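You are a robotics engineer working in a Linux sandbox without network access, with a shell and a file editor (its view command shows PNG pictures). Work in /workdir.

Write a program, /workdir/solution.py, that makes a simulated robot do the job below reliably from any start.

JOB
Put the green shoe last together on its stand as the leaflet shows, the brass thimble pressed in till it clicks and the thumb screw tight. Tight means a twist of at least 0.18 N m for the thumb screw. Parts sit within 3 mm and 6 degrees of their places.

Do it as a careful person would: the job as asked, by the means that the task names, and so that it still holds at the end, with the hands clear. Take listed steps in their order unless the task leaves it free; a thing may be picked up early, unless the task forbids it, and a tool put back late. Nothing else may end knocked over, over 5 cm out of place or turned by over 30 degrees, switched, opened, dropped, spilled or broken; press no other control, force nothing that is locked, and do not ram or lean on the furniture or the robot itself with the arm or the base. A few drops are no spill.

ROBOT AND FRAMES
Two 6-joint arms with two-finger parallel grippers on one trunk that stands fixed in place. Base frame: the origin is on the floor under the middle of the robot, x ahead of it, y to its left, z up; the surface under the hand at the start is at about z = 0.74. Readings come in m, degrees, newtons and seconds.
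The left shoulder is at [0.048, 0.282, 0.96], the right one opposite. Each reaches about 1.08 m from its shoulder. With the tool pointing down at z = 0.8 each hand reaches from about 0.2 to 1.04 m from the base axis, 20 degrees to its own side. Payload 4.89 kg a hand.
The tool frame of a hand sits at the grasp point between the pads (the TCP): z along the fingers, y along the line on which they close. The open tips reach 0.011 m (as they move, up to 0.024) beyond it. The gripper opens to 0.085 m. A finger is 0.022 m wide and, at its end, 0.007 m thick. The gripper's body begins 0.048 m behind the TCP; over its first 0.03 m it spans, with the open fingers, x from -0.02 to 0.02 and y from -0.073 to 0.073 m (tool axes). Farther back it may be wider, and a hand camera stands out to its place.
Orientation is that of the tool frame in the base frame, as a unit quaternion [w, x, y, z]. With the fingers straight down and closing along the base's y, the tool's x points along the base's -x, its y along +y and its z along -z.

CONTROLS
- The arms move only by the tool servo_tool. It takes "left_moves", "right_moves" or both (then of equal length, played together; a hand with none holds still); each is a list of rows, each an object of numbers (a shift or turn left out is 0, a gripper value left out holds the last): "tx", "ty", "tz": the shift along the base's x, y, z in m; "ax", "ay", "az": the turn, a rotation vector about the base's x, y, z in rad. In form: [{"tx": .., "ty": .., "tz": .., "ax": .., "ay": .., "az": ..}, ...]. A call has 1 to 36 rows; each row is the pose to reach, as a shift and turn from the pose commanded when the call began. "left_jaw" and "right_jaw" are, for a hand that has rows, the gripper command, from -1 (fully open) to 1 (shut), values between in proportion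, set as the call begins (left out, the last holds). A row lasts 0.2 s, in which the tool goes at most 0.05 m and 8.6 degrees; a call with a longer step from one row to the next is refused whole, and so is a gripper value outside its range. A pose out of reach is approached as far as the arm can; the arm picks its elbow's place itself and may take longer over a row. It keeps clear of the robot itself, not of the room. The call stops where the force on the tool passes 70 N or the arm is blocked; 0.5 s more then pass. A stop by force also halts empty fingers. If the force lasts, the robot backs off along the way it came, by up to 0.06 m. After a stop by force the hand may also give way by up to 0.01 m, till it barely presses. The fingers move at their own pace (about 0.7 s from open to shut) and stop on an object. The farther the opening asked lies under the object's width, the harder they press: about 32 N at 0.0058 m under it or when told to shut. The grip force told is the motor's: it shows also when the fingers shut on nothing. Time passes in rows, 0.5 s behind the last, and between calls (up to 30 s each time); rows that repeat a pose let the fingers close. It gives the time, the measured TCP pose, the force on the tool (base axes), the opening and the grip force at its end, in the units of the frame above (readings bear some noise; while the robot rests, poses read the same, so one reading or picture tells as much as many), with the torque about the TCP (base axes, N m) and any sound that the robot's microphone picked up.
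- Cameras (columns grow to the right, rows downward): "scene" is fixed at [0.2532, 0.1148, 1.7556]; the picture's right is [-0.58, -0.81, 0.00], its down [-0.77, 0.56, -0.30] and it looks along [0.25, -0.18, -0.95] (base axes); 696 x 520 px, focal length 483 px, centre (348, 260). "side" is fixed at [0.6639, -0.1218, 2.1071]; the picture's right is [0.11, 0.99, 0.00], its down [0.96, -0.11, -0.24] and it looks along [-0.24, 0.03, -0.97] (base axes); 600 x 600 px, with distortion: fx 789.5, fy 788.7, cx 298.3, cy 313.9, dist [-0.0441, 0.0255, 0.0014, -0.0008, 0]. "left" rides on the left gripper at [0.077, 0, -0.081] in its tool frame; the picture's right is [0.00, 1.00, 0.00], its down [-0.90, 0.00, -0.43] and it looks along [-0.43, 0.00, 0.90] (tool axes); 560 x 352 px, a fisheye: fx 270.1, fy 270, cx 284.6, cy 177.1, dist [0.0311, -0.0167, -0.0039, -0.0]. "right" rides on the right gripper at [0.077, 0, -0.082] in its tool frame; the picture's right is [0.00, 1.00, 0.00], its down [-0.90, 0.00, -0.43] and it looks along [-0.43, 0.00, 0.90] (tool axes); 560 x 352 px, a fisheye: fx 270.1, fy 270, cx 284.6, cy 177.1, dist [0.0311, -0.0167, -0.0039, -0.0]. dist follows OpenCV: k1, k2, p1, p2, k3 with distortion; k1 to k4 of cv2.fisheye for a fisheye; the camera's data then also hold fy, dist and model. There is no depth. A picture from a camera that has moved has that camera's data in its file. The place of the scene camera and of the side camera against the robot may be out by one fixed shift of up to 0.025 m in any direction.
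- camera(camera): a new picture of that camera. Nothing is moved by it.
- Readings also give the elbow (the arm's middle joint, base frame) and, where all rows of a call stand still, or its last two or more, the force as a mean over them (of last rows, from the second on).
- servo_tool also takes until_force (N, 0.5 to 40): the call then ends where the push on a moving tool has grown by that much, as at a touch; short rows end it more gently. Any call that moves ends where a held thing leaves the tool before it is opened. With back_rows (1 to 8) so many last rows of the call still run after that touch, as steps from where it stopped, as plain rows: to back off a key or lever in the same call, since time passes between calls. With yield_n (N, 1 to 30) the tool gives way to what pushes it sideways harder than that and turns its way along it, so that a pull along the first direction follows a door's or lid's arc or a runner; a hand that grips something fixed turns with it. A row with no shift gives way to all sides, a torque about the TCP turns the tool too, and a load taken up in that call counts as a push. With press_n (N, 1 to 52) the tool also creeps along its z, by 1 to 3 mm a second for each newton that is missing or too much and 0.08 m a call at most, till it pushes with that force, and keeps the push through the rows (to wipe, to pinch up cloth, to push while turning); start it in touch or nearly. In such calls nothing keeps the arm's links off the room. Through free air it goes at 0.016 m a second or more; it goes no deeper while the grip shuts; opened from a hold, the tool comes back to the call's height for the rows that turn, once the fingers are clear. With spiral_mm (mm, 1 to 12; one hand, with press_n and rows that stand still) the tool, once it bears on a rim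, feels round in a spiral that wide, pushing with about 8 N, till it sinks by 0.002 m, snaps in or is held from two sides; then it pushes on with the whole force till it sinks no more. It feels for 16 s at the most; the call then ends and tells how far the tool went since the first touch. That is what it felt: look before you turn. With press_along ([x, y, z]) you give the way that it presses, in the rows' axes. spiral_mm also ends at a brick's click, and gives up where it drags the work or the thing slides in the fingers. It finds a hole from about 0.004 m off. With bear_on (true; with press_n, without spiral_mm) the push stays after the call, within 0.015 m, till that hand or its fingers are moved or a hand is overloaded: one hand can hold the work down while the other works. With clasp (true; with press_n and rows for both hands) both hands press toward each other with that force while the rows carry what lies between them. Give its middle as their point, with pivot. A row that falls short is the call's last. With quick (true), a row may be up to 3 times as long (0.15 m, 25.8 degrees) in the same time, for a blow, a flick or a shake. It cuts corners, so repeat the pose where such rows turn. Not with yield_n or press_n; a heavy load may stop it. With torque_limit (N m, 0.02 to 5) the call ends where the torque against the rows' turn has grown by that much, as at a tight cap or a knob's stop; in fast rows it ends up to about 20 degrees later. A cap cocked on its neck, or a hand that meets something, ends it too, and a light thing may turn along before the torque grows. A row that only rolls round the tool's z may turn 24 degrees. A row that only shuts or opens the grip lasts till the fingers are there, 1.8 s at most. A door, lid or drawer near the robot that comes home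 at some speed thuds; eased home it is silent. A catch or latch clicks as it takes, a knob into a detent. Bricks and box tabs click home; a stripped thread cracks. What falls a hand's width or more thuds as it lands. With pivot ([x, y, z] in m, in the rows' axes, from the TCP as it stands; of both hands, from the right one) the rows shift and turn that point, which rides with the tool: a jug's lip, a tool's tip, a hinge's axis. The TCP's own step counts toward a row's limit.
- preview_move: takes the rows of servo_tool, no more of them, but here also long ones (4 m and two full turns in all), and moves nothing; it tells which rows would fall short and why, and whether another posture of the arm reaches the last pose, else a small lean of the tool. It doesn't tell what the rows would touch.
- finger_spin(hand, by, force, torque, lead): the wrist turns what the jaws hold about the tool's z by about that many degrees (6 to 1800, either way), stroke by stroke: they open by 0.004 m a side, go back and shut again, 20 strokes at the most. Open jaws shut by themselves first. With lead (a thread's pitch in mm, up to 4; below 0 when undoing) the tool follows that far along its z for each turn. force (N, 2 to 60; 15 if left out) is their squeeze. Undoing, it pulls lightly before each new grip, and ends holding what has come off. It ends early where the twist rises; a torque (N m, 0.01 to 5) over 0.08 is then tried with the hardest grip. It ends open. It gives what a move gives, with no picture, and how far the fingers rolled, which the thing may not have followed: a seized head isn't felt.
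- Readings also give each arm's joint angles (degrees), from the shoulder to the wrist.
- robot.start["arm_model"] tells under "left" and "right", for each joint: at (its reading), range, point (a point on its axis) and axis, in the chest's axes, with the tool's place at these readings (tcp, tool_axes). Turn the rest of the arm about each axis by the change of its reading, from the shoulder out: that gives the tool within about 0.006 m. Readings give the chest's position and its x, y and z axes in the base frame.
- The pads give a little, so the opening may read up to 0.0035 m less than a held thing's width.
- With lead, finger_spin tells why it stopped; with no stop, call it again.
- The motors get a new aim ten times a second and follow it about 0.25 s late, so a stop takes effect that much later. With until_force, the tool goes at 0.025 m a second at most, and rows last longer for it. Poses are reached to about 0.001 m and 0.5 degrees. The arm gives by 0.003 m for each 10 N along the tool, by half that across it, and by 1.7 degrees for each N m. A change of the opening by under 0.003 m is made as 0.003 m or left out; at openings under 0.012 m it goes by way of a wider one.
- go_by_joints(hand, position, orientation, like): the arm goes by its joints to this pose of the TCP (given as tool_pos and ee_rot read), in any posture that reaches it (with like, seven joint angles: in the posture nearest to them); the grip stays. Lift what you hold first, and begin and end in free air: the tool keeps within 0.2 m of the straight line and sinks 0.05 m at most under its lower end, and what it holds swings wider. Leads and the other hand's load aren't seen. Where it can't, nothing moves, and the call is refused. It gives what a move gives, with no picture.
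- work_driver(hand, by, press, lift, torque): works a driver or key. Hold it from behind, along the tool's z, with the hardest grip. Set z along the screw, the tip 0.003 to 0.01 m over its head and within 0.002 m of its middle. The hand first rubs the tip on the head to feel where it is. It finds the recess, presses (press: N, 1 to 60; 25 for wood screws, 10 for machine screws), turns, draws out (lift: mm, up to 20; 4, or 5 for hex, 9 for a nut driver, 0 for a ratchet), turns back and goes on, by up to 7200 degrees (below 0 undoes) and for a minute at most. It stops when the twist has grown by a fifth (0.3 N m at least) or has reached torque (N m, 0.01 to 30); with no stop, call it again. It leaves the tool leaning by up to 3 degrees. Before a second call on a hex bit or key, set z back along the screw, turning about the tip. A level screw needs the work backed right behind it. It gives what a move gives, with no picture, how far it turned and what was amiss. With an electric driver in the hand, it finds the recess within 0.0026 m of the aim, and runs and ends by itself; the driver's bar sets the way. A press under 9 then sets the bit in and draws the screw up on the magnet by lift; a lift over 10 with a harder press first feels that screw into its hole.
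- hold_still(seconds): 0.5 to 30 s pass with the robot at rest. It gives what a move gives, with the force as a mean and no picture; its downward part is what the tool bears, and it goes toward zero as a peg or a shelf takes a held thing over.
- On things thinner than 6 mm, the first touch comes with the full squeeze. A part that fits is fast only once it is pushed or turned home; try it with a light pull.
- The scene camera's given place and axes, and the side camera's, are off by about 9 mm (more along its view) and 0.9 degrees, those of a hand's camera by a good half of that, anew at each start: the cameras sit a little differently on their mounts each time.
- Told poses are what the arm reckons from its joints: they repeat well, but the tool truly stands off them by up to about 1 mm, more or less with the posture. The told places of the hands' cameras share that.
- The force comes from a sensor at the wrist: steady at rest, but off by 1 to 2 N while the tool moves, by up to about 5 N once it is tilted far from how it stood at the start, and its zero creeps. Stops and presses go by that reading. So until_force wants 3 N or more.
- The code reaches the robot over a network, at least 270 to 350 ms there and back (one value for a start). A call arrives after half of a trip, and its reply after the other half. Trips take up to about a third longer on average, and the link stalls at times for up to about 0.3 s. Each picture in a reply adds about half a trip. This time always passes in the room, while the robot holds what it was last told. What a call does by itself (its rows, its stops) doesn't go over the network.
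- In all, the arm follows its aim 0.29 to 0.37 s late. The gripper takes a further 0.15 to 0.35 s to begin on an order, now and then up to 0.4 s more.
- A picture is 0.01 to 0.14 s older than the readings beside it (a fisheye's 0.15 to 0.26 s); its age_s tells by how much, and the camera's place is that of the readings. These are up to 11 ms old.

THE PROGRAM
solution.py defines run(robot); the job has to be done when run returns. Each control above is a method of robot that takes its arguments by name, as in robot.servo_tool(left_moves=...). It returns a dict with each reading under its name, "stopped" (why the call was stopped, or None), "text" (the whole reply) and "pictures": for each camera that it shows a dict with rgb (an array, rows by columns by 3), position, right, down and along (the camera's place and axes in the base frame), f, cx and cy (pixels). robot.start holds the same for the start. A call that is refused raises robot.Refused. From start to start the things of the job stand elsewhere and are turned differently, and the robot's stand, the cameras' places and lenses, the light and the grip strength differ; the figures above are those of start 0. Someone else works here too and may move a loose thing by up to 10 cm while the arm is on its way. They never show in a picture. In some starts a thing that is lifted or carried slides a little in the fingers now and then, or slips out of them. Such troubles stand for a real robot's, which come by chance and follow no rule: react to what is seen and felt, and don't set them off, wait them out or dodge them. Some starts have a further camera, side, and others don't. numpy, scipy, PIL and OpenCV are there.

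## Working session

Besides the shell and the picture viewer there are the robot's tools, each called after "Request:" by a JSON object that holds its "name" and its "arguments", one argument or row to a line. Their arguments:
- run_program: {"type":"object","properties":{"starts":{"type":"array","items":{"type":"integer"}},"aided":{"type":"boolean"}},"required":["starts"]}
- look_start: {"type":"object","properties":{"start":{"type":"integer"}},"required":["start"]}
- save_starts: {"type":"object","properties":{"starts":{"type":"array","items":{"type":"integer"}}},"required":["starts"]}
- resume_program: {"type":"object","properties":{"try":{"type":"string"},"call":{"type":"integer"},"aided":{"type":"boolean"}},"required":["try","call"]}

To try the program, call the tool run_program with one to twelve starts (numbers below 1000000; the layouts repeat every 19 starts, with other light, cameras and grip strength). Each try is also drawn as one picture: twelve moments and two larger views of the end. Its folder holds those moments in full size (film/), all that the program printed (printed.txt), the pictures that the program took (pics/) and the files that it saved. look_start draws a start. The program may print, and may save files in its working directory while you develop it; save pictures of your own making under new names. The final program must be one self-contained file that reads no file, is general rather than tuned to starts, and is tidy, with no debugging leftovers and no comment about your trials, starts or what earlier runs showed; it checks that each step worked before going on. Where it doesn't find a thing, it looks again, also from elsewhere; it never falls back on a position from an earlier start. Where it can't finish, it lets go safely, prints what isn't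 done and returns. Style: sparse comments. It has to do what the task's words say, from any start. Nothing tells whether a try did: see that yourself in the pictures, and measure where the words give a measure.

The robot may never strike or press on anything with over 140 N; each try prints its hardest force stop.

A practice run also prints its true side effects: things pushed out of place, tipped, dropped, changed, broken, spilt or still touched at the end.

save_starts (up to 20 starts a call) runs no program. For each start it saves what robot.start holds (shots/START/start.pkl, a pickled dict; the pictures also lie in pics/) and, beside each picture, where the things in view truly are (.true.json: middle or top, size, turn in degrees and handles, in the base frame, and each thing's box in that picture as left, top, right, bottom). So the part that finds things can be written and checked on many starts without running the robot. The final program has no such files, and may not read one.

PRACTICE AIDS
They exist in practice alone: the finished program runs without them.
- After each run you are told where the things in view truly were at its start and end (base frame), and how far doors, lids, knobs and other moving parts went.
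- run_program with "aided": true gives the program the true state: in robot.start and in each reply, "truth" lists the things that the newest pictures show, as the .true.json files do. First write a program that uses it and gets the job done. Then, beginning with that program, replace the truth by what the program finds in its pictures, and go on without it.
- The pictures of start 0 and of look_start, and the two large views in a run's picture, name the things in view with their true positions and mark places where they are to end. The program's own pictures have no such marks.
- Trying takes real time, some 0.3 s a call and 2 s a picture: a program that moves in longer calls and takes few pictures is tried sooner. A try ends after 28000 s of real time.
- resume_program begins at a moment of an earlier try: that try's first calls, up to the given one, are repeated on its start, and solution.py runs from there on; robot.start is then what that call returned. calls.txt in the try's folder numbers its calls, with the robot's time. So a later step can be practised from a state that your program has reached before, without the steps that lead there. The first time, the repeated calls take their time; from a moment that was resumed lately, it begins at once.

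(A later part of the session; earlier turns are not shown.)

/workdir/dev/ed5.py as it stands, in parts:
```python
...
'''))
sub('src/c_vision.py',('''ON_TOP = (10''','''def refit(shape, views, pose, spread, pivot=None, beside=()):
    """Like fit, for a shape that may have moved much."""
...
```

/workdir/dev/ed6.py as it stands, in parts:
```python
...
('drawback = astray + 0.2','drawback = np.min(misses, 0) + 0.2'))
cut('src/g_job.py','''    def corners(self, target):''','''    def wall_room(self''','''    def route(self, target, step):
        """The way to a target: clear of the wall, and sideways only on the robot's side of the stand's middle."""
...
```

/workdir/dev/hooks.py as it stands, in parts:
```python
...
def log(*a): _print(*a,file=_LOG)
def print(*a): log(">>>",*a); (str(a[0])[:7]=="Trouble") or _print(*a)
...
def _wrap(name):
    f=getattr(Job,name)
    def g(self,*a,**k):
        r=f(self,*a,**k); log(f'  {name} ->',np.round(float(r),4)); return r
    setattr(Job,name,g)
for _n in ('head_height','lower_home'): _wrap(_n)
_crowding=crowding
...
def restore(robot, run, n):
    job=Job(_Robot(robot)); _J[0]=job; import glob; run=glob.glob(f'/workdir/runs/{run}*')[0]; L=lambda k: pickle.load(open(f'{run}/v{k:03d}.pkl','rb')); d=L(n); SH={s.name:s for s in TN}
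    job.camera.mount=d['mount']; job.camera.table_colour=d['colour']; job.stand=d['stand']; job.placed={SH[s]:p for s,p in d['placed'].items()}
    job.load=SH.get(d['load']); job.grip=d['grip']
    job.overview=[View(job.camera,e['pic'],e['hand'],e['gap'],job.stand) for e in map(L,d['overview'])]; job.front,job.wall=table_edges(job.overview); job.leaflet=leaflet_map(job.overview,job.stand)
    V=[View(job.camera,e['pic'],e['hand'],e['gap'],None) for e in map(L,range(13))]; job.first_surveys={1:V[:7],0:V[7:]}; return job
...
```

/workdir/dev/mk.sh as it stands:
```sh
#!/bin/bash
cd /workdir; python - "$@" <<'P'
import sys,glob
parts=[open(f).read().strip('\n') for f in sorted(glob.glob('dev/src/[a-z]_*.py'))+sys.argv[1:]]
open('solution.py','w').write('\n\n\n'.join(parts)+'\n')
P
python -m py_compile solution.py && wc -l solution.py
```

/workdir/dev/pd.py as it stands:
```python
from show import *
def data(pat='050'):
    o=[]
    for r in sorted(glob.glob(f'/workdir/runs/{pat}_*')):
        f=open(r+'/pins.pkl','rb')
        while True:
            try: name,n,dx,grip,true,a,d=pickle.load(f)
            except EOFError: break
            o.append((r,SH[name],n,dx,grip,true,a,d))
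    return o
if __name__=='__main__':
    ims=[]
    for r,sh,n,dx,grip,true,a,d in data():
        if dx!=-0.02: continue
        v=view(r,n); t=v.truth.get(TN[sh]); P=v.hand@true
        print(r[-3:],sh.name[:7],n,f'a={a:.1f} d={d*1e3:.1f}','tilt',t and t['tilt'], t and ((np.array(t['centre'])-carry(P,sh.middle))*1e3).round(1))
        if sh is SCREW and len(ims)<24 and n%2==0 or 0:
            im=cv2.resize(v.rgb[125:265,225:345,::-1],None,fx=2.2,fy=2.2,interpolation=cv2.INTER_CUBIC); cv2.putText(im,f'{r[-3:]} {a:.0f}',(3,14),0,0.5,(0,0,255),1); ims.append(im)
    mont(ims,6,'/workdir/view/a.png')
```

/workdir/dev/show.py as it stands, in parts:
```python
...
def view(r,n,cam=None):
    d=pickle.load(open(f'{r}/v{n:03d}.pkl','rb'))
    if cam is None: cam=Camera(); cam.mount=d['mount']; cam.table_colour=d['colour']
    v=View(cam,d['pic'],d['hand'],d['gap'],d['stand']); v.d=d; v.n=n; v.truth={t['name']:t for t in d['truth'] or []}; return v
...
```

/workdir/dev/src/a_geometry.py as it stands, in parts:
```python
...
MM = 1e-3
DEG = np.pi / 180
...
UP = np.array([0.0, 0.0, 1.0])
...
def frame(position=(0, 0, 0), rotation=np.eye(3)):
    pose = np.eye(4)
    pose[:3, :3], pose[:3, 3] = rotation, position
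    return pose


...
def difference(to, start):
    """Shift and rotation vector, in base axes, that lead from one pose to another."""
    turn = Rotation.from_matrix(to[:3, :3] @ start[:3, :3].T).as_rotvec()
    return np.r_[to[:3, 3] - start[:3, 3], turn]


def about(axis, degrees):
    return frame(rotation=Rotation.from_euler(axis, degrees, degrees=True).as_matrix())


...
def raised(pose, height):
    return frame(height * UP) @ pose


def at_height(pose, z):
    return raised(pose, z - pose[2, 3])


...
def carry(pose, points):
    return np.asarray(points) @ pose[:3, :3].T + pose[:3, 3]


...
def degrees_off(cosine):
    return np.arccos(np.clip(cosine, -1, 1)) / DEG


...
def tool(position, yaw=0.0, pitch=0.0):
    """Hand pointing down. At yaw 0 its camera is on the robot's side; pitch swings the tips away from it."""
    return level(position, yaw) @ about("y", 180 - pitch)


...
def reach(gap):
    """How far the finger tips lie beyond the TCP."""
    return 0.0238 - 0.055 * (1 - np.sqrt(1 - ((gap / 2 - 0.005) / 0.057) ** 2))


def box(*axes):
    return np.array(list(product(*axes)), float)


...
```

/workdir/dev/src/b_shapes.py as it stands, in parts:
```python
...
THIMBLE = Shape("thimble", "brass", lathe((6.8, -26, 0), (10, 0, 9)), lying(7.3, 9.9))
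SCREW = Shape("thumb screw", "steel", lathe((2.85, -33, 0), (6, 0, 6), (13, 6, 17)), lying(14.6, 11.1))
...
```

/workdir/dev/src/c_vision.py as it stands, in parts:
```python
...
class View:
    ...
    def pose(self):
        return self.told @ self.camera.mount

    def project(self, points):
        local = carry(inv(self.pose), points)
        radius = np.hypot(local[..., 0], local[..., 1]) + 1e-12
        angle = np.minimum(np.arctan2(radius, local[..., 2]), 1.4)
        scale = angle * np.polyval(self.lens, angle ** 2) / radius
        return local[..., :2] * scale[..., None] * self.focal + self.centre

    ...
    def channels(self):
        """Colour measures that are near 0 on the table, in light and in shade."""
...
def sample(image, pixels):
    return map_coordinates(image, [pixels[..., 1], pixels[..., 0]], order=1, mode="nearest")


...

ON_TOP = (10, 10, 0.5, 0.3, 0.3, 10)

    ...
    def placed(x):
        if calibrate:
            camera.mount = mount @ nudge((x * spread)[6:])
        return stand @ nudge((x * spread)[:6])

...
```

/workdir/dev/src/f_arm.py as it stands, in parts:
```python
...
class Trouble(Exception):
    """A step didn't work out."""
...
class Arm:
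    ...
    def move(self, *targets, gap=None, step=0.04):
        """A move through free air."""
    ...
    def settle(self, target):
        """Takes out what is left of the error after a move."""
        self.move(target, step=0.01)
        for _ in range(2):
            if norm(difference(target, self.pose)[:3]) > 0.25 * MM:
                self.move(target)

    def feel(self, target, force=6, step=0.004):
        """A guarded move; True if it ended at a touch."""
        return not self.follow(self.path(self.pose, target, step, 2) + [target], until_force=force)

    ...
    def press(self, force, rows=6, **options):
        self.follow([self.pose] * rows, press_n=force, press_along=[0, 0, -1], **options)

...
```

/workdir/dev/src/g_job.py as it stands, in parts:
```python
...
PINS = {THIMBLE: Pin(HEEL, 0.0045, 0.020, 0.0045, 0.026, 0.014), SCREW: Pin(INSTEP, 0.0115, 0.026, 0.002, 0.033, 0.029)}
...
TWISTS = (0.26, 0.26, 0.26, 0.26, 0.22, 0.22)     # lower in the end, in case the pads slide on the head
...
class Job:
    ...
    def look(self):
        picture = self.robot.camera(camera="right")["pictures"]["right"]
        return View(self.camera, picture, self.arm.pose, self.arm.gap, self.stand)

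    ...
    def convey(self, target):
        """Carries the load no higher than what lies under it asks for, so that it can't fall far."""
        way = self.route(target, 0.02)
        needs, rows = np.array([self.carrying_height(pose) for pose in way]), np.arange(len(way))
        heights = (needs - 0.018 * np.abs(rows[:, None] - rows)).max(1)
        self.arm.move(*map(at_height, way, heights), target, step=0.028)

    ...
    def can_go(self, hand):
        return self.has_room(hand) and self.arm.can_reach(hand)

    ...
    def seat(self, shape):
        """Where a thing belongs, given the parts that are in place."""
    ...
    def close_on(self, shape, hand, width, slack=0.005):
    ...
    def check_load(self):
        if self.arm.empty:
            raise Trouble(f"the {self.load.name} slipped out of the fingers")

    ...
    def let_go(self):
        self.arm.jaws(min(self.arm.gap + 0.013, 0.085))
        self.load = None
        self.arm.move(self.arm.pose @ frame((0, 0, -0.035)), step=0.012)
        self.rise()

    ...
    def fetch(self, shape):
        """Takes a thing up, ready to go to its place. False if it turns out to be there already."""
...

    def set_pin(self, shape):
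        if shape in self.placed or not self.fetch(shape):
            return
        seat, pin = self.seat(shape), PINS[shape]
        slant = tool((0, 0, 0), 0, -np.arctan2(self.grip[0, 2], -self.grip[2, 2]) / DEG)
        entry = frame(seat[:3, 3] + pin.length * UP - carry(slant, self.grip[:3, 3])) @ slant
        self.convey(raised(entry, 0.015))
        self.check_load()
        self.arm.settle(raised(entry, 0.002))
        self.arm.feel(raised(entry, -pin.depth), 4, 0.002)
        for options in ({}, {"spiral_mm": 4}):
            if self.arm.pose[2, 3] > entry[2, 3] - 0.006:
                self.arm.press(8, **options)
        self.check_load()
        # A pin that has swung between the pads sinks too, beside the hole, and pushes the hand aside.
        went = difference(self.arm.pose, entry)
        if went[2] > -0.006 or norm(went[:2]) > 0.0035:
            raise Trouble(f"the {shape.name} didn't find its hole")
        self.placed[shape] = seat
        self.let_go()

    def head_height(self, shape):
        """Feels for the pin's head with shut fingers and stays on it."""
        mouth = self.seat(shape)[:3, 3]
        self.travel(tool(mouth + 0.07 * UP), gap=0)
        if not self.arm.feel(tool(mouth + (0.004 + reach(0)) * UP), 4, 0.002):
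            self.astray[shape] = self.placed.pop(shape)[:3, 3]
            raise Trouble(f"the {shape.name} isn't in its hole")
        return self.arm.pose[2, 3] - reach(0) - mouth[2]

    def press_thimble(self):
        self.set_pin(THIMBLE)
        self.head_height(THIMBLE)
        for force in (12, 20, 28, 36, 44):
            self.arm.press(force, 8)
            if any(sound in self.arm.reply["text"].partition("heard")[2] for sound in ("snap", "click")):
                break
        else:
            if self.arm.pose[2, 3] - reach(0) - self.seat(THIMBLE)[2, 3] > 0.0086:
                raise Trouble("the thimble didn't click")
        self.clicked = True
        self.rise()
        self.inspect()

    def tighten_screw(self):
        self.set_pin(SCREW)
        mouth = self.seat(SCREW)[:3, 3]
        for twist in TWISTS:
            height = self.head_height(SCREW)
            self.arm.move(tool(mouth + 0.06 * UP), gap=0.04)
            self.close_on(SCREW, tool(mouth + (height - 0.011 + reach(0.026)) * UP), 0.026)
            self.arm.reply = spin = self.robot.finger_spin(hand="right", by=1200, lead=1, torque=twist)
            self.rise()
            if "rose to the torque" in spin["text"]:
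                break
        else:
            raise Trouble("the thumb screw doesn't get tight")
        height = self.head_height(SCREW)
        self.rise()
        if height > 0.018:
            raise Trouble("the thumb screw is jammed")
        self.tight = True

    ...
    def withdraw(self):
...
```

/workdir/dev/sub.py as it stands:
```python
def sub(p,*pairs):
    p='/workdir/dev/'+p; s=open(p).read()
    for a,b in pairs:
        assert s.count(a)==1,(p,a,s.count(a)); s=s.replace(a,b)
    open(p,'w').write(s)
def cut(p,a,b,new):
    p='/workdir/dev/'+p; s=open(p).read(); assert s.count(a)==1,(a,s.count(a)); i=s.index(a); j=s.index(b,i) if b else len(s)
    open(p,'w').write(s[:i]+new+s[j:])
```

```bash
cd /workdir/dev; cat src/d_astray.py src/e_grasp.py; cat show.py | head -40; cat sub.py; cat lg.sh
```

```text
# ---------------------------------------------------------------- things that lie anyhow

def unexplained(view, shape, beside, moved=False):
    """Pixels of the shape's colour that belong to none of the things beside it, and are new if it has moved."""
    fresh = (view.likeness(shape.colour) > 0.5) & (view.usable > 0)
    if moved:
        fresh &= view.changed
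    for other, pose in beside:
        if other.colour == shape.colour:
            fresh &= ~view.cover(carry(pose, other.pieces), 3)
    return cv2.morphologyEx(np.uint8(fresh), cv2.MORPH_OPEN, disc(1))


def stray_points(shape, views, region, near, spread, beside, moved=False):
    """Points in the region that most views show in the shape's colour, first the likeliest and those about near."""
    pitch, size = 0.004, np.ptp(shape.skin, axis=0).min()
    masks, layers = [np.float32(unexplained(view, shape, beside, moved)) for view in views], []
    heights = TABLE_Z + np.arange(0.01, 0.11, 0.008)
    for z in heights:
        grid = plane_grid((*region[0], z), region[1], pitch)
        like, known = np.sum([view.overhead(mask, grid) for view, mask in zip(views, masks)], 0)
        layers.append(cv2.GaussianBlur((like / np.maximum(known, 3)) ** 2, (0, 0), size / pitch / 3))
    score = np.max(layers, 0) / (1 + np.sum((grid - near)[..., :2] ** 2, 2) / spread ** 2)
    peaks = np.argwhere((score >= cv2.dilate(score, disc(8))) & (score > 0.003))
    grid[..., 2] = heights[np.argmax(layers, 0)]
    return [grid[i, j] for i, j in sorted(peaks, key=lambda p: -score[tuple(p)])]


def agreement(shape, views, pose):
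    """How well the shape covers the patch of its colour, in the three views that show it best."""
    pieces, shares = carry(pose, shape.pieces), []
    for view in views:
        like, (face, front) = view.likeness(shape.colour) * view.usable, mirror_face(shape, pose, view.pose[:3, 3])
        inside = view.cover(pieces) & ~view.cover(face) | view.cover(front)
        ring = view.cover(pieces, 12) & ~view.cover(pieces, 1)
        shares.append(like[inside].sum() / (inside.sum() + like[ring].sum() + 1))
    return np.mean(sorted(shares)[-3:])


def locate_stray(shape, views, centre, beside, hints):
    """Finds a shape in any attitude near centre by climbing from many poses. Returns the pose and how sure it is."""
    random, stand = np.random.default_rng(0), views[0].stand
    points, clues = shape.skin[:130] - shape.middle, []
    for view in views:
        inside = cv2.morphologyEx(np.uint8(view.likeness(shape.colour) > 0.5), cv2.MORPH_CLOSE, disc(4))
        outside = cv2.distanceTransform(np.uint8((inside == 0) & (view.usable > 0)), cv2.DIST_L2, 3)
        outside = np.minimum(outside, 15 - 14.5 * view.wood)
        _, blobs = cv2.connectedComponents(unexplained(view, shape, beside))
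        pixels = np.argwhere((blobs > 0) & (cv2.erode(inside, disc(1)) == 0))[:, ::-1]
        apart = norm(pixels - view.project(centre), axis=1) * norm(view.pose[:3, 3] - centre) / view.focal[0]
        labels = blobs[pixels[:, 1], pixels[:, 0]]
        size = norm(points, axis=1).max()
        pixels = pixels[np.isin(labels, labels[apart < 0.9 * size]) & (apart < 1.5 * size)]
        clues.append((view, outside, np.float32(random.permutation(pixels)[:24])))

    def cost(turns, shifts):
        placed = np.einsum("nij,pj->npi", turns.as_matrix(), points) + shifts[:, None]
        sunk = np.minimum(stand[2, 3] - placed[..., 2], -off_stand(stand, placed))
        total = np.maximum(TABLE_Z - placed[..., 2], sunk).max(1).clip(0) / MM
        for view, outside, marks in clues:
            pixels = np.float32(view.project(placed))
            misses = cv2.remap(outside, pixels[..., 0], pixels[..., 1], cv2.INTER_LINEAR)
            total += 3 * np.minimum(misses, 15 - 14.5 * view.behind_stand(placed)).mean(1)
            squares = (marks ** 2).sum(1) - 2 * pixels @ marks.T + (pixels ** 2).sum(2)[..., None]
            total += np.sqrt(squares.min(1).clip(4, 400)).sum(1) / 24
        return total

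    turns = Rotation.from_quat(random.normal(size=(900, 4)))
    shifts = np.tile(centre, (900, 1))
    for count, rounds, shake in ((900, 8, 8), (300, 14, 5), (100, 25, 3), (40, 40, 1.5)):
        costs = cost(turns, shifts)
        best = np.argsort(costs)[:count]
        turns, shifts, costs = turns[best], shifts[best], costs[best]
        for _ in range(rounds):
            step = random.normal(size=(count, 6)) * shake * in_si((0.7, 0.7, 0.7, 1.6, 1.6, 1.6))
            stepped = cost(Rotation.from_rotvec(step[:, 3:]) * turns, shifts + step[:, :3])
            step[stepped >= costs] = 0
            turns, shifts = Rotation.from_rotvec(step[:, 3:]) * turns, shifts + step[:, :3]
            costs = np.minimum(costs, stepped)

    starts = list(hints)
    for k in np.argsort(costs):
        pose = frame(shifts[k], turns[k].as_matrix()) @ frame(-shape.middle)
        if len(starts) < 8 and all(norm(difference(pose, other)[3:]) > 15 * DEG for other in starts):
            starts.append(pose)
    fits = [fit(shape, views, pose, (4, 4, 4, 8, 8, 8), None, (8, 6, 4, 3, 2, 2), beside) for pose in starts]
    middles = np.array([pose for pose, _ in fits]) @ frame(shape.middle)
    costs = cost(Rotation.from_matrix(middles[:, :3, :3]), middles[:, :3, 3])
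    return fits[np.argmax([share - 0.03 * loss for (_, share), loss in zip(fits, costs)])]


def identify(shape, views, point, seat, beside):
    """The pose of a stray thing near the point, which may be its seat, and how sure that is."""
    points = stray_points(shape, views, (point[:2], 0.08), point, 0.04, beside)
    centre = next((at for at in points if norm(at - point) < 0.04), point)
    off_seat = centre - carry(seat, shape.middle)
    if shape in (THIMBLE, SCREW) and norm(off_seat[:2]) < 0.006 and off_seat[2] > 0:
        return seat, 1.0
    pose, sure = locate_stray(shape, views, centre, beside, [seat] if norm(off_seat) < 0.03 else [])
    if shape is not SCREW:
        return pose, sure
    # The screw mirrors too much for its outline to decide, so the ways in which it can rest compete by their overlap.
    tops = [TABLE_Z, TABLE_Z + STAND_HEIGHT] if off_stand(views[0].stand, point) < 0.005 else [TABLE_Z]
    poses = [(form, sweep(form, views, np.r_[point[:2], z], 0.025)[0][1]) for form in (SCREW, UPENDED) for z in tops]
    finds = [(pose, agreement(form, views, pose)) for form, pose in [(SCREW, pose), *poses]]
    return max(finds, key=lambda find: find[1])


# ---------------------------------------------------------------- grasps that put a thing right

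# Lines along which a green part can be pinched: a point in mm, an axis and the drawback.
PINCHES = {FOREPART: [((4, -14, 18), 0, 15), ((-1, 29, 11), 0, 0)],
           HEEL: [((0, -64, 22), 0, 0), ((0, -70, 47), 1, 4), ((0, -62, 30), 2, 8)],
           INSTEP: [((4, -12, 41), 0, 0), ((3, -2, 39), 1, 4)]}
# Attitudes in which a green part stays: its upward axis, by how many degrees that may be missed, and the drawback.
STANCES = {FOREPART: [(UP, 65, 0)], HEEL: [(UP, 42, 0), ((0.98, 0, -0.21), 40, 70), ((-0.98, 0, -0.21), 40, 70)],
           INSTEP: [(UP, 52, 0), ((0, 1, 0), 16, 70)]}
WRIST, WRIST_ROOM = np.array([0, 0, -0.242]), 0.18
BACK = frame((0, 0, -0.055))


def hand_points(gap):
    """Points on the fingers, the gripper's body, its camera and the wrist."""
    tip, side = reach(gap), gap / 2
    half = np.r_[box(np.linspace(-0.011, 0.011, 5), (side, side + 0.008), (tip, tip - 0.009)),
                 box((-0.011, 0, 0.011), (side, side + 0.016), (tip - 0.02, tip - 0.03)),
                 box((-0.02, 0, 0.02), (side + 0.002, side + 0.03), (tip - 0.04,)),
                 box((-0.02, 0.02), (0.02, 0.045 + 0.66 * side), (-0.05, -0.075)),
                 box((-0.04, 0.04), (0.01, 0.05), (-0.09, -0.14, -0.2)),
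                 box((0.06, 0.1), (0.025,), (-0.075, -0.11))]
    return np.r_[half, half * (1, -1, 1)]


def height_map(shape, pose, views, stand, beside, leaflet):
    """Height of what surrounds the shape. Unknown things count as tall as the parts block, unless it lies on them."""
    pitch, low = 0.0015, carry(pose, shape.skin)[:, 2].min()
    grid = plane_grid(shape.spot(pose), 0.2, pitch)
    slab = off_stand(stand, grid)
    aloft = low > TABLE_Z + 0.008 and off_stand(stand, shape.spot(pose)) > 0
    bare = bare_table(views, grid, (shape, pose))
    before_edge = np.maximum.accumulate(bare.mean(1))[:, None] < 0.2
    heights = np.where(bare | before_edge | (slab < 0.008), TABLE_Z, low if aloft else BLOCK_Z)
    heights[slab < 0] = stand[2, 3]
    heights = np.maximum(heights, TABLE_Z + leaflet(grid) / LEAFLET_LEAN)
    points = np.concatenate([*carry(stand, STAND_PINS), *(carry(place, other.body) for other, place in beside)])
    cells = np.round((points - grid[0, 0])[:, :2] / pitch).astype(int).clip(0, len(grid) - 1)
    np.maximum.at(heights, tuple(cells.T), points[:, 2])
    heights = grey_closing(np.float32(heights), 6)
    return [on_grid(cv2.dilate(heights, disc(margin)), grid) for margin in (1, 3, 6)]


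def crowding(hand, width, heights):
    """Drawback of a grasp for touching what surrounds the thing, or for coming near it."""
    points = carry(hand, np.r_[hand_points(width), hand_points(min(width + 0.011, 0.085))])
    hits = np.array([np.maximum(height(points) + 0.001 - points[:, 2], 0) for height in heights]) / MM
    return np.dot((20, 3, 1), np.sqrt(hits.clip(0, 10).sum(1)))


def pinches(shape, pose):
    """Point, closing direction and drawback of each way to pinch the shape."""
    if shape in PINCHES:
        return [(carry(pose, np.array(at) * MM), pose[:3, axis], drawback) for at, axis, drawback in PINCHES[shape]]
    head, yaw = carry(pose, shape.pieces[-1].mean(0)), heading(pose[:3, 2])
    ways = [(head, turn, abs(turn) / 4) for turn in (0, -20, 20, -40, 40)]
    ways += [(carry(pose, -0.015 * UP), 0, 12), (carry(pose, shape.middle), 90, 15 if shape is THIMBLE else 40)]
    return [(point, about("z", yaw + turn)[:3, 1], drawback) for point, turn, drawback in ways]


class Laying:
    """The attitudes in which the hand can put things down in a lane."""

    def __init__(self, lane, has_room):
        self.lane, hands = lane, []
        for yaw, pitch, roll in box(range(-135, 136, 15), range(-55, 41, 5), range(-30, 31, 10)):
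            hand = tool(lane[:3, 3], yaw, pitch) @ about("x", roll)
            lean = -hand[:3, 2] @ lane[:3, :3]
            upright, along = lean[2] > np.cos(15 * DEG), lean[2] > 0.55 and abs(heading(lean)) < 35
            if (upright or along) and abs(wrist_turn(hand)) < 150 and has_room(raised(hand, 0.03) @ BACK):
                hands.append(hand[:3, :3])
        self.hands = np.array(hands)
        self.tilts = degrees_off(-self.hands[:, 2, 2])

    def best(self, shape, grip, gap):
        """The hand pose that lays the held shape as it should lie, or a step nearer to that, and its drawback."""
        wanted, misses = (self.lane @ shape.rest)[:3, 2], []
        for axis, margin, drawback in STANCES.get(shape, [(UP, 180, 0)]):
            off = degrees_off(wanted @ self.hands @ grip[:3, :3] @ axis)
            misses.append(drawback + off + 200 * (off > margin))
        low = (self.hands[:, 2] @ carry(grip, shape.skin[:80]).T).min(1)
        fall = np.maximum(low + 0.001 - (self.hands[:, 2] @ hand_points(gap).T).min(1), 0)
        drawback = np.min(misses, 0) + 0.2 * self.tilts + 3 * fall / MM
        k = drawback.argmin()
        spot = carry(self.lane, (0.03 * (shape in PINCHES), 0, 0)) - self.hands[k] @ carry(grip, shape.middle)
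        return frame((*spot[:2], TABLE_Z - low[k] + fall[k]), self.hands[k]), drawback[k]


def grasps(shape, pose, heights, laying):
    """Drawback, hand pose and width of the grasps from which the shape can be laid as it should lie, best first."""
    body, found = carry(pose, shape.body), []
    for point, axis, drawback in pinches(shape, pose):
        if abs(axis[2]) > 0.65:
            continue
        for sign, pitch, depth, shift in box((1, -1), range(-45, 46, 15), (0.004, 0.007, 0.01), (0, -0.007, 0.007)):
            tips = (level(point, heading(sign * axis) - 90) @ about("x", np.arcsin(sign * axis[2]) / DEG)
                    @ about("y", 180 - pitch) @ frame((shift, 0, depth)))
            local = carry(inv(tips), body)
            across = local[(np.abs(local[:, 0]) < 0.013) & (local[:, 2] < 0.002), 1]
            width = np.ptp(across)
            if width > 0.082 or local[np.abs(local[:, 0]) < 0.022, 2].min() < -0.044 - reach(width):
                continue
            hand = tips @ frame((0, across.min() + width / 2, -reach(width)))
            if abs(wrist_turn(hand)) > 140:
                continue
            cost = drawback + 0.3 * degrees_off(-hand[2, 2]) + (abs(shift) - depth) / MM
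            cost += 3 * crowding(hand, width, heights) + laying.best(shape, inv(hand) @ pose, width)[1]
            found.append((cost, hand, width))
    return sorted(found, key=lambda f: f[0])
from lib import *
SH={s.name:s for s in TN}
def view(r,n,cam=None):
    d=pickle.load(open(f'{r}/v{n:03d}.pkl','rb'))
    if cam is None: cam=Camera(); cam.mount=d['mount']; cam.table_colour=d['colour']
    v=View(cam,d['pic'],d['hand'],d['gap'],d['stand']); v.d=d; v.n=n; v.truth={t['name']:t for t in d['truth'] or []}; return v
def fits(r):
    o=[]
    if not os.path.exists(f'{r}/fits.pkl'): return o
    f=open(f'{r}/fits.pkl','rb')
    while True:
        try: o.append(pickle.load(f))
        except EOFError: return o
def rundir(a): return glob.glob(f'/workdir/runs/{a}*')[0]
if __name__=='__main__':
    r=rundir(sys.argv[1]); F=fits(r); ims=[]; args=[a for a in sys.argv[2:] if a[0]!='-']; z='-z' in sys.argv
    for n in map(int,args):
        v=view(r,n); it=[(SH[f[0]],f[3]) for f in F if n in f[1]] if '-n' not in sys.argv else []
        if (v.camera.table_colour==1).all(): v.camera.table_colour=np.float32([150]*3)
        im=draw(v,it,2 if z else 1,'-m' in sys.argv)
        if z: im=im[100:660,280:840].copy()
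        cv2.putText(im,f"{n} {v.d['who'][:30]}",(5,15),0,0.5,(0,255,255),1); ims.append(im)
    mont(ims,min(3,len(ims)),'/workdir/view/a.png')
def sub(p,*pairs):
    p='/workdir/dev/'+p; s=open(p).read()
    for a,b in pairs:
        assert s.count(a)==1,(p,a,s.count(a)); s=s.replace(a,b)
    open(p,'w').write(s)
def cut(p,a,b,new):
    p='/workdir/dev/'+p; s=open(p).read(); assert s.count(a)==1,(a,s.count(a)); i=s.index(a); j=s.index(b,i) if b else len(s)
    open(p,'w').write(s[:i]+new+s[j:])
#!/bin/bash
# compact log: lg.sh RUN [pattern]
python - "$@" <<'P'
import sys,re,glob
r=glob.glob(f'/workdir/runs/{sys.argv[1]}')+glob.glob(f'/workdir/runs/{sys.argv[1]}*'); L=open(r[0]+'/log.txt').read().split('\n')
pat=sys.argv[2] if len(sys.argv)>2 else '.'; lo=int(sys.argv[3]) if len(sys.argv)>3 else 0; hi=int(sys.argv[4]) if len(sys.argv)>4 else 9999
out=[]; k=0; last=-1
while k<len(L):
    l=L[k]
    m=re.match(r'  look (\d+)',l)
    if m: last=int(m[1])
    if re.match(r'  fit .* watch_load',l):
        g=[l]
        while k+1<len(L) and re.match(r'  fit .* watch_load',L[k+1]): k+=1; g.append(L[k])
        b=max(g,key=lambda x:float(re.search(r'share=(\S+)',x)[1]))
        if out and out[-1][1].startswith('  look'): out[-1][1]+=' | '+b[b.index('share'):]
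    elif re.match(r'  look \d+ \S+ $',l) and 'watch' not in l or l.startswith(('  line','  lies_handy -> 1')) : pass
    else: out.append([last,l])
    k+=1
for n,l in out:
    if re.search(pat,l) and lo<=n<=hi: print(re.sub(r'\s+',' ',l).replace('true in hand','T').replace('watch_load','w').replace('ok=True ','').replace('ok=False','STOP').replace('stopped in row','row')[:170])
P
```

```bash
cd /workdir/dev; cp -r src src_old8; cat > /tmp/e.py <<'E'
from sub import sub
sub('src/c_vision.py',
('''ON_TOP = (10, 10''','''def fit_held_pin(shape, view, grip):
    """Refines the grip on a pin, which may have swung about its head and slid, on the rims of its tip and head."""
    ways, head = box(np.arange(-36, 37), np.arange(-2, 6.1, 0.25)), frame(carry(grip, shape.pieces[-1].mean(0)))
    grips = np.array([raised(head, slide * MM) @ about("y", swing) @ inv(head) @ grip for swing, slide in ways])
    across, near = np.linspace(-0.8, 0.8, 9), np.sign(carry(inv(view.hand @ grip), view.pose[:3, 3])[0])
    arc = np.c_[near * np.sqrt(1 - across ** 2), across, 0 * across]
    rims = np.array([arc * (side * radius, radius, 0) + z * UP
                     for (radius, _, z), side in zip(shape.pieces[[0, -1, -1, -1], [0, 0, 20, 20]], (1, 1, 1, -1))])
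    pixels = view.project(np.array([carry(view.hand @ held, rims) for held in grips]))
    pixels[:, 3, :, 1] = pixels[:, 2:, :, 1].max(1)
    image = np.dstack([weight * view.channels[name] for name, weight in (("light", 10), ("green", 40), ("hue", 12))])
    edges = np.sqrt(norm(np.gradient(cv2.GaussianBlur(image, (0, 0), 0.7), axis=0), axis=2))
    return grips[np.argmax(sample(edges, pixels).mean(2) @ (2, 1, 1, 1) - np.abs(ways) @ (0.002, 0.02))]


ON_TOP = (10, 10'''))
E
PYTHONPATH=. python /tmp/e.py; cat lib.py | head -30
cat > pe4.py <<'E'
from pd import *
R={}
for r,sh,n,dx,grip,true,a,d in data():
    if dx!=-0.035: continue
    v=view(r,n); g=fit_held_pin(sh,v,grip); tip=np.array([0,0,-PINS[sh].length])
    lat=lambda g,t: np.cross(t[:3,2],carry(g,tip)-carry(t,tip))[1]*1e3
    ang=lambda g: np.arctan2(g[0,2],-g[2,2])/DEG
    print(r[-3:],sh.name[:7],n,f'a={a:5.1f} d={d*1e3:4.1f} nominal err {lat(grip,true):5.1f} seen shift {lat(grip,g):5.1f} err {lat(g,true):5.1f} slant {ang(grip):.0f} {ang(g):.0f} {ang(true):.0f}')
E
./mk.sh dev/hooks.py; python pe4.py
```

```text
import glob,pickle,sys,time,os
exec('\n'.join(open(f).read() for f in sorted(glob.glob('/workdir/dev/src/[a-z]_*.py'))))
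sys.path.insert(0,'/workdir/dev')
from mont import mont
np.set_printoptions(suppress=True,linewidth=200,precision=4)
def oldview(cam,f):
    d=pickle.load(open(f,'rb')); l=d['last']; q=l['right_ee_rot']
    v=View(cam,d['pic'],frame(l['right_tool_pos'],Rotation.from_quat(q[1:]+q[:1]).as_matrix()),l['right_finger_gap']); v.truth={t['name']:t for t in d['truth'] or []}; return v
TN={STAND:'last stand',FOREPART:'last forepart',HEEL:'last heel',INSTEP:'instep block',THIMBLE:'last thimble',SCREW:'thumb screw'}
def draw(v,items,scale=1,mask=False):
    im=np.clip(v.rgb/v.camera.table_colour*150,0,255).astype(np.uint8)[...,::-1].copy()
    if mask: im[v.usable<.5,2]=160
    im=cv2.resize(im,None,fx=scale,fy=scale,interpolation=cv2.INTER_CUBIC)
    for sh,p in items:
        for src in (outline,hole_rims):
            for q in v.project(carry(p,src(v,sh,p)[0])): cv2.circle(im,tuple(np.round(((q+.5)*scale-.5)*16).astype(int).tolist()),8 if scale>1 else 1,(0,0,255),-1,shift=4)
    return im
1734 solution.py
130 thimble 57 a=  0.0 d= 0.0 nominal err   0.1 seen shift  -0.9 err   1.0 slant -43 -41 -43
130 thimble 62 a= 11.7 d=-0.5 nominal err  -6.5 seen shift  -8.1 err   1.7 slant -43 -28 -31
130 thimble 67 a= -4.6 d=-1.9 nominal err   1.1 seen shift  -0.4 err   1.5 slant -43 -46 -47
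130 thimble 72 a=-14.7 d=-0.6 nominal err   7.0 seen shift   5.5 err   1.6 slant -43 -53 -57
130 thimble 77 a= -3.4 d=-2.3 nominal err   0.4 seen shift  -2.2 err   2.7 slant -43 -43 -46
130 thumb s 107 a=  0.0 d= 0.0 nominal err  -0.4 seen shift  -2.2 err   1.7 slant -35 -31 -35
130 thumb s 112 a=-18.4 d=-1.4 nominal err  12.8 seen shift  13.2 err  -0.4 slant -35 -51 -54
130 thumb s 117 a=-17.5 d=-0.9 nominal err  12.7 seen shift  12.9 err  -0.2 slant -35 -50 -53
130 thumb s 122 a= -0.3 d=-3.0 nominal err  -2.2 seen shift  -1.4 err  -0.9 slant -35 -32 -35
130 thumb s 127 a=-14.5 d=-1.4 nominal err   9.6 seen shift  10.2 err  -0.5 slant -35 -49 -50
135 thimble 54 a=  0.0 d= 0.0 nominal err   0.3 seen shift  -1.1 err   1.4 slant -43 -41 -43
135 thimble 59 a=-21.9 d=-0.2 nominal err  11.2 seen shift  12.7 err  -1.6 slant -43 -69 -65
135 thimble 64 a=  5.7 d=-0.3 nominal err  -3.1 seen shift  -5.0 err   2.0 slant -43 -34 -37
135 thumb s 100 a=  0.0 d= 0.0 nominal err  -0.3 seen shift  -0.5 err   0.1 slant -35 -33 -35
135 thumb s 105 a=  4.1 d=-1.8 nominal err  -4.7 seen shift  -6.5 err   1.9 slant -35 -29 -31
135 thumb s 110 a= -8.6 d=-3.0 nominal err   4.7 seen shift   6.6 err  -2.0 slant -35 -42 -44
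135 thumb s 115 a=-19.2 d=-1.0 nominal err  14.6 seen shift  12.7 err   2.0 slant -35 -53 -55
135 thumb s 122 a= 11.2 d=-2.9 nominal err -10.3 seen shift  -9.8 err  -0.5 slant -35 -22 -24
136 thimble 54 a=  0.0 d= 0.0 nominal err   0.1 seen shift  -0.7 err   0.8 slant -43 -42 -43
136 thimble 59 a=  2.7 d=-0.3 nominal err  -1.2 seen shift  -2.1 err   1.0 slant -43 -39 -40
136 thimble 64 a=-10.2 d=-1.4 nominal err   4.4 seen shift   3.2 err   1.3 slant -43 -49 -53
136 thimble 69 a=-20.6 d=-0.5 nominal err  10.5 seen shift  12.6 err  -2.2 slant -43 -67 -63
136 thimble 74 a= -7.8 d=-0.3 nominal err   3.7 seen shift   3.0 err   0.5 slant -43 -46 -51
136 thumb s 106 a=  0.0 d= 0.0 nominal err   0.6 seen shift  -1.3 err   1.8 slant -35 -32 -36
136 thumb s 111 a= 11.2 d=-2.3 nominal err  -9.5 seen shift -10.5 err   1.1 slant -35 -22 -24
136 thumb s 118 a= -2.2 d=-2.2 nominal err   0.8 seen shift  -1.2 err   2.0 slant -35 -35 -37
136 thumb s 123 a= -1.7 d=-1.7 nominal err   0.3 seen shift  -0.9 err   1.3 slant -35 -34 -37
136 thumb s 128 a=-10.4 d=-2.3 nominal err   5.8 seen shift   6.1 err  -0.2 slant -35 -44 -46
139 thimble 55 a=  0.0 d= 0.0 nominal err   0.2 seen shift  -1.5 err   1.7 slant -43 -42 -43
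139 thimble 60 a= 10.8 d=-2.9 nominal err  -7.1 seen shift  -8.8 err   1.9 slant -43 -30 -32
139 thimble 65 a=-14.3 d=-0.7 nominal err   6.3 seen shift   4.9 err   1.4 slant -43 -53 -57
139 thimble 70 a=-20.4 d=-2.2 nominal err   8.5 seen shift   6.8 err   2.0 slant -43 -60 -63
139 thimble 75 a=-22.0 d=-1.4 nominal err  10.3 seen shift   8.9 err   1.4 slant -43 -65 -65
139 thumb s 107 a=  0.0 d= 0.0 nominal err  -0.6 seen shift  -1.4 err   0.8 slant -35 -33 -35
139 thumb s 112 a=-11.1 d=-1.6 nominal err   7.9 seen shift   6.7 err   1.3 slant -35 -46 -47
139 thumb s 117 a= 11.1 d=-1.9 nominal err  -9.1 seen shift -10.4 err   1.4 slant -35 -23 -24
139 thumb s 122 a=  8.3 d=-2.6 nominal err  -7.0 seen shift  -7.9 err   0.9 slant -35 -27 -27
139 thumb s 127 a= -6.1 d=-2.9 nominal err   1.9 seen shift   1.2 err   0.8 slant -35 -39 -41
141 thimble 62 a=  0.0 d= 0.0 nominal err   0.2 seen shift  -0.2 err   0.5 slant -43 -41 -42
141 thimble 67 a=  6.0 d=-1.2 nominal err  -4.6 seen shift  -5.0 err   0.5 slant -43 -34 -36
141 thimble 72 a= 10.2 d=-1.5 nominal err  -6.0 seen shift  -6.6 err   0.7 slant -43 -30 -32
141 thimble 77 a=  5.0 d=-0.2 nominal err  -2.8 seen shift  -3.4 err   0.5 slant -43 -35 -38
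141 thimble 82 a= -7.9 d=-2.7 nominal err   1.4 seen shift   2.0 err  -0.5 slant -43 -50 -51
141 thumb s 113 a=  0.0 d= 0.0 nominal err   0.3 seen shift  -1.0 err   1.3 slant -35 -33 -35
141 thumb s 118 a=  2.9 d=-0.9 nominal err  -2.4 seen shift  -3.9 err   1.5 slant -35 -31 -33
141 thumb s 123 a=-21.1 d=-1.2 nominal err  15.3 seen shift  14.3 err   1.0 slant -35 -56 -56
141 thumb s 128 a=-15.2 d=-1.3 nominal err  10.5 seen shift   9.6 err   0.9 slant -35 -49 -51
141 thumb s 133 a=  1.9 d=-2.3 nominal err  -2.8 seen shift  -3.5 err   0.7 slant -35 -32 -33
```

```bash
cd /workdir/dev; cat > /tmp/e.py <<'E'
from sub import sub,cut
cut('src/g_job.py','    def set_pin(self, shape):','    def head_height(self','''    def entry(self, shape):
        """Hand pose that holds the pin upright, its tip at the mouth of its hole."""
        slant = tool((0, 0, 0), 0, -np.arctan2(self.grip[0, 2], -self.grip[2, 2]) / DEG)
        return frame(carry(self.seat(shape), PINS[shape].length * UP) - carry(slant, self.grip[:3, 3])) @ slant

    def watch_pin(self, shape):
        """Holds the pin before the green of the last, to see whether it has swung in the fingers."""
        self.convey(frame((-0.035, 0, 0.008)) @ self.entry(shape))
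        self.check_load()
        grip = fit_held_pin(shape, self.look(), self.grip)
        if abs(carry(inv(self.grip) @ grip, -PINS[shape].length * UP)[0]) > 0.003:
            self.grip = grip
            if degrees_off(-grip[2, 2]) > 58 or not self.can_go(self.entry(shape)):
                raise Trouble(f"the {shape.name} sits askew in the fingers")

    def insert(self, shape):
        """Puts the held pin into its hole; True if it went in."""
        entry = self.entry(shape)
        self.arm.move(raised(entry, 0.012), step=0.02)
        self.arm.settle(raised(entry, 0.002))
        self.arm.feel(raised(entry, -PINS[shape].depth), 4, 0.002)
        for options in ({}, {"spiral_mm": 4}):
            if self.arm.pose[2, 3] > entry[2, 3] - 0.006:
                self.arm.press(8, **options)
        self.check_load()
        # A pin that has swung sinks too, beside the hole, and pushes the hand aside.
        went = difference(self.arm.pose, entry)
        return went[2] < -0.006 and norm(went[:2]) < 0.0035

    def set_pin(self, shape):
        if shape in self.placed or not self.fetch(shape):
            return
        for _ in range(2):
            self.watch_pin(shape)
            if self.insert(shape):
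                self.placed[shape] = self.seat(shape)
                self.let_go()
                return
            self.arm.move(at_height(self.arm.pose, self.entry(shape)[2, 3] + 0.012), step=0.005)
        raise Trouble(f"the {shape.name} didn't find its hole")

''')
sub('src/g_job.py',
('''    def press_thimble(self):
        self.set_pin(THIMBLE)
        self.head_height(THIMBLE)
''','''    def pinch_head(self, shape, height, yaw=0):
        mouth, width = self.seat(shape)[:3, 3], PINS[shape].width
        self.arm.move(raised(self.arm.pose, 0.015), tool(mouth + (height + 0.04) * UP, yaw), gap=0.044)
        self.close_on(shape, tool(mouth + (height - 0.011 + reach(width)) * UP, yaw), width)

    def press_thimble(self):
        self.set_pin(THIMBLE)
        for yaw in (90, 0, 90):
            height = self.head_height(THIMBLE)
            if height < 0.014:
                break
            self.pinch_head(THIMBLE, height, yaw)
            self.let_go()
        else:
            raise Trouble("the thimble is cocked in its hole")
'''),
('''        mouth = self.seat(SCREW)[:3, 3]
        for twist in TWISTS:
            height = self.head_height(SCREW)
            self.arm.move(tool(mouth + 0.06 * UP), gap=0.04)
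            self.close_on(SCREW, tool(mouth + (height - 0.011 + reach(0.026)) * UP), 0.026)
''','''        for twist in TWISTS:
            self.pinch_head(SCREW, self.head_height(SCREW))
'''))
sub('hooks.py',("for _n in ('head_height','lower_home'): _wrap(_n)","""for _n in ('head_height','lower_home','insert'): _wrap(_n)
_fhp=fit_held_pin
def fit_held_pin(shape,view,grip):
    g=_fhp(shape,view,grip); log(f'  held {shape.name} shift {carry(inv(grip)@g,-PINS[shape].length*UP)[0]*1e3:.1f} slant {degrees_off(-grip[2,2]):.0f} -> {degrees_off(-g[2,2]):.0f}'); return g"""))
E
PYTHONPATH=. python /tmp/e.py; ls -d ../runs/048*; for r in ../runs/048*; do echo $r; ./lg.sh $(basename $r) 'FAKE|head_height ->|>>>' | head -12; done
```

```text
../runs/048_start133
../runs/048_start136
../runs/048_start140
../runs/048_start133
>>> Trouble: the hand was stopped: row 6 (right hand): the held thing left the tool; the commanded pose is now the measured one
>>> Trouble: the hand was stopped: row 14 (right hand): the held thing left the tool; the commanded pose is now the measured one
 FAKE swing thimble -12
 head_height -> 0.0311
>>> Trouble: the thimble didn't click
 head_height -> 0.031
>>> Trouble: the thimble didn't click
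 head_height -> 0.0312
>>> Trouble: the thimble didn't click
 head_height -> 0.0312
>>> Trouble: the thimble didn't click
 head_height -> 0.0119
../runs/048_start136
 FAKE swing thimble -12
>>> Trouble: the thimble didn't find its hole
 FAKE swing thimble -20
>>> Trouble: the thimble didn't find its hole
 head_height -> 0.0089
 FAKE swing thumb screw 12
>>> Trouble: the thumb screw didn't find its hole
 FAKE swing thumb screw 20
 head_height -> 0.0221
>>> Trouble: the fingers missed the thumb screw
>>> Trouble: the thumb screw isn't in its hole
>>> Trouble: the thumb screw wasn't found
../runs/048_start140
>>> Trouble: the hand was stopped: row 19 (right hand): the held thing left the tool; the commanded pose is now the measured one
 FAKE swing thimble 12
 head_height -> 0.031
 FAKE swing thumb screw -12
>>> Trouble: the thumb screw didn't find its hole
 FAKE swing thumb screw 20
>>> Trouble: the thumb screw isn't in its hole
 head_height -> 0.0207
 head_height -> 0.0179
 head_height -> 0.015
 head_height -> 0.0146
>>> The last is put together.
```

```bash
cd /workdir/dev; grep -n -A14 'FAKE swing thimble' ../runs/048_start133/log.txt | cut -c1-200 | head -30; grep -n 'look ' ../runs/048_start133/log.txt | tail -3 | cut -c1-100; grep -n 'press_n' ../runs/048_start133/calls.txt | head -5 | cut -c1-200; cat r12.py | head -30
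```

```text
105:  FAKE swing thimble -12
106-  561s set_pin<press_thimble [4] ok=False off=[-0.1  0.2 12.7] z=0.8623 F=[0.7, -0.6, 0.0] gap=0.0204 
107-  563s set_pin<press_thimble [8] ok=True off=[ 0.2  0.1 -0.3] z=0.8620 F=[2.3, -3.0, 7.8] gap=0.0204 
108-  572s set_pin<press_thimble [8] spiral ok=False off=[-1.9  1.1 -6.1] z=0.8559 F=[1.0, -0.3, 0.4] gap=0.0204 the right tool went since the first touch: [-0.002, 0.0013, -0.006] stopped in row 6 (r
109-  584s head_height<g [4] ok=False off=[-0.2  0.3 27.1] z=0.8746 F=[0.9, -0.2, 0.8] gap=0.0 
110-  head_height -> 0.0311
111-  587s press_thimble<work [12] ok=True off=[ 0.9  0.9 -0.3] z=0.8743 F=[-1.6, -1.2, 12.5] gap=0.0 
112-  590s press_thimble<work [20] ok=True off=[ 0.3 -0.2 -0.1] z=0.8742 F=[-1.6, -0.3, 20.7] gap=0.0 
113-  592s press_thimble<work [28] ok=True off=[ 0.6  0.5 -0.2] z=0.8740 F=[-2.5, -0.5, 26.7] gap=0.0 
114-  595s press_thimble<work [36] ok=True off=[ 0.4  0.4 -0.1] z=0.8739 F=[-1.5, -0.9, 34.8] gap=0.0 
115-  598s press_thimble<work [44] ok=True off=[ 0.1  0.4 -0.2] z=0.8737 F=[-0.8, 0.7, 43.3] gap=0.0 
116->>> Trouble: the thimble didn't click
117-  fit stand inspect<work share=0.98 change=[ 0.2  0.1 -2.6 -0.   0.  -0. ] on stand=[ 0.2  0.1 -2.6 -0.   0.  -0. ]
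118-  fit forepart inspect<work share=0.86 change=[ 0.9  1.2 -0.2 -0.1 -0.   3. ] on stand=[ 0.4  0.7  0.8 -0.2  0.1  2. ]
119-  fit heel inspect<work share=0.85 change=[10.1  0.8  1.3 -0.   0.   5.2] on stand=[ 8.1 -0.   2.5 -0.5  0.1  5.3]
93:  look 78 look_closely<close_look 
100:  look 79 look_closely<close_look 
101:  look 80 look_closely<close_look 
_convey=Job.convey; _D={FOREPART:1,HEEL:1,INSTEP:2}; _rng=np.random.default_rng()
def convey(self,target):
    s=self.load
    if not _D.get(s) or sys._getframe(1).f_code.co_name!='fit_part': return _convey(self,target)
    _D[s]-=1
    k=1 if s is INSTEP else 0.6
    p=frame((k*_rng.uniform(-0.05,0.015),k*_rng.uniform(-0.04,0.04),0.012))@target@about('y',_rng.uniform(-12,12))
    _convey(self,p); self.arm.follow([p]*6,0.085); self.arm.move(raised(p,0.06)); self.arm.reply['stopped']='left the tool'; raise Trouble('DROP '+s.name)
Job.convey=convey
def run(robot):
    job=Job(_Robot(robot)); go(job,lambda j: INSTEP in j.placed and FOREPART in j.placed and HEEL in j.placed,12,0)
    try: job.centre_last()
    except Exception as e: print('Trouble',e)
    job.withdraw(); print('placed',[s.name for s in job.placed])
```

```bash
cd /workdir/dev; awk 'NR<3' ../runs/048_start133/calls.txt | cut -c1-200; grep -nE ' 5(6|7|8)[0-9]\.' ../runs/048_start133/calls.txt | cut -c1-140 | head -20; cat r11.py | head -20; cat cn.sh
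```

```text
1 1.7 s servo_tool
2 3.5 s servo_tool
265:265 560.8 s servo_tool
266:266 563.0 s servo_tool
267:267 571.5 s servo_tool
268:268 574.2 s servo_tool
269:269 576.3 s servo_tool
270:270 577.7 s servo_tool
271:271 581.5 s servo_tool
272:272 584.5 s servo_tool
273:273 587.2 s servo_tool
274:274 589.9 s servo_tool
def run(robot):
    job=restore(robot,'033_start99',66); job.astray[INSTEP]=np.array([0.499,-0.032,0.857])
    go(job,lambda j: INSTEP in j.placed,4); job.withdraw()
#!/bin/bash
grep camera /workdir/runs/$1*/calls.txt | sed -n "$(($2+1))p"
```

```bash
cd /workdir/dev; cat > r16.py <<'E'
def run(robot):
    job=restore(robot,'048_start133',80); job.load=None; job.placed[THIMBLE]=job.seat(THIMBLE)
    try: job.press_thimble()
    except Trouble as t: print('T',t)
    job.withdraw(); print(job.clicked)
E
./mk.sh dev/hooks.py dev/r16.py
```

```text
1773 solution.py
```

Request:
{"name": "resume_program", "arguments": {
  "try": "048_start133",
  "call": 270,
  "aided": true
}}

```text
start 133: the program ran to its end; ended at 651 s after 26 calls; force stops 0; side effects: none; picture: runs/051_start133/film.png
truly, at the start (base frame, m): last stand middle [0.543, -0.076, 0.757], turned 170.0 degrees; last forepart middle [0.394, -0.321, 0.762], turned 54.0 degrees; last heel middle [0.381, 0.085, 0.77], turned 62.0 degrees; instep block middle [0.343, 0.189, 0.753], turned -136.0 degrees; last thimble middle [0.33, -0.127, 0.749], turned -171.0 degrees; thumb screw middle [0.482, 0.125, 0.749], turned -180.0 degrees; side panel middle [0.507, 0.286, 0.757], turned -90.0 degrees; toe cap middle [0.582, 0.33, 0.757], turned -90.0 degrees; overlay board middle [0.495, 0.33, 0.748], turned -90.0 degrees; side panel middle [0.507, 0.374, 0.757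], turned 90.0 degrees; eyestay middle [0.45, 0.33, 0.757], turned 0.0 degrees; leaflet middle [0.763, -0.048, 0.873], turned -93.0 degrees; eyestay middle [0.4, 0.33, 0.757], turned 0.0 degrees; parts block middle [0.38, -0.04, 0.761], turned -90.0 degrees
truly, at the end (base frame, m): last stand middle [0.543, -0.076, 0.757], turned 170.0 degrees; last forepart middle [0.538, -0.116, 0.78], turned 172.0 degrees; last heel middle [0.549, -0.012, 0.788], turned 174.0 degrees; instep block middle [0.541, -0.074, 0.804], turned 172.0 degrees; last thimble middle [0.554, -0.008, 0.83], turned 77.0 degrees; thumb screw middle [0.482, 0.125, 0.749], turned -180.0 degrees; clamp button middle [0.33, 0.51, 0.746], turned -90.0 degrees; stitching pallet middle [0.49, 0.57, 0.752], turned -90.0 degrees; parts block middle [0.38, -0.04, 0.761], turned -90.0 degrees; side panel middle [0.507, 0.374, 0.757], turned 90.0 degrees; eyestay middle [0.4, 0.33, 0.757], turned 0.0 degrees; eyestay middle [0.45, 0.33, 0.757], turned 0.0 degrees; overlay board middle [0.495, 0.33, 0.748], turned -90.0 degrees; toe cap middle [0.582, 0.33, 0.757], turned -90.0 degrees; mesh vamp middle [0.49, 0.82, 0.759], turned -90.0 degrees; side panel middle [0.507, 0.286, 0.757], turned -90.0 degrees
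T the thimble is cocked in its hole
False
```

```bash
cd /workdir/dev; cut -c1-200 ../runs/051_start133/log.txt; ls ../runs/051_start133/film ../runs/051_start133/pics | head -30
```

```text
  edges [ 0.28 -0.59]
  585s head_height<g [4] ok=False off=[-0.4  0.1 27. ] z=0.8745 F=[0.7, -0.5, 0.6] gap=0.0 
  head_height -> 0.031
  595s close_on<pinch_head [] ok=True off=[-0.1  0.   0.1] z=0.8632 F=[0.4, -0.7, -0.8] gap=0.0229 
  609s head_height<g [4] ok=False off=[ 0.4  0.2 27.3] z=0.8748 F=[0.4, 0.2, -0.3] gap=0.0 
  head_height -> 0.0313
  616s close_on<pinch_head [] ok=True off=[0.2 0.2 0.2] z=0.8641 F=[1.7, 0.6, -0.2] gap=0.0204 
  627s head_height<g [4] ok=False off=[ 0.2  0.5 27.1] z=0.8746 F=[0.6, -0.4, 0.6] gap=0.0 
  head_height -> 0.0311
  637s close_on<pinch_head [] ok=True off=[0.2 0.  0.3] z=0.8640 F=[1.2, -0.3, -0.3] gap=0.0229 
>>> T the thimble is cocked in its hole
>>> False
../runs/051_start133/film:
00_0s.png
01_25s.png
02_50s.png
03_83s.png
04_112s.png
05_153s.png
06_203s.png
07_263s.png
08_335s.png
09_441s.png
10_546s.png
11_651s.pngls: cannot access '../runs/051_start133/pics': No such file or directory
```

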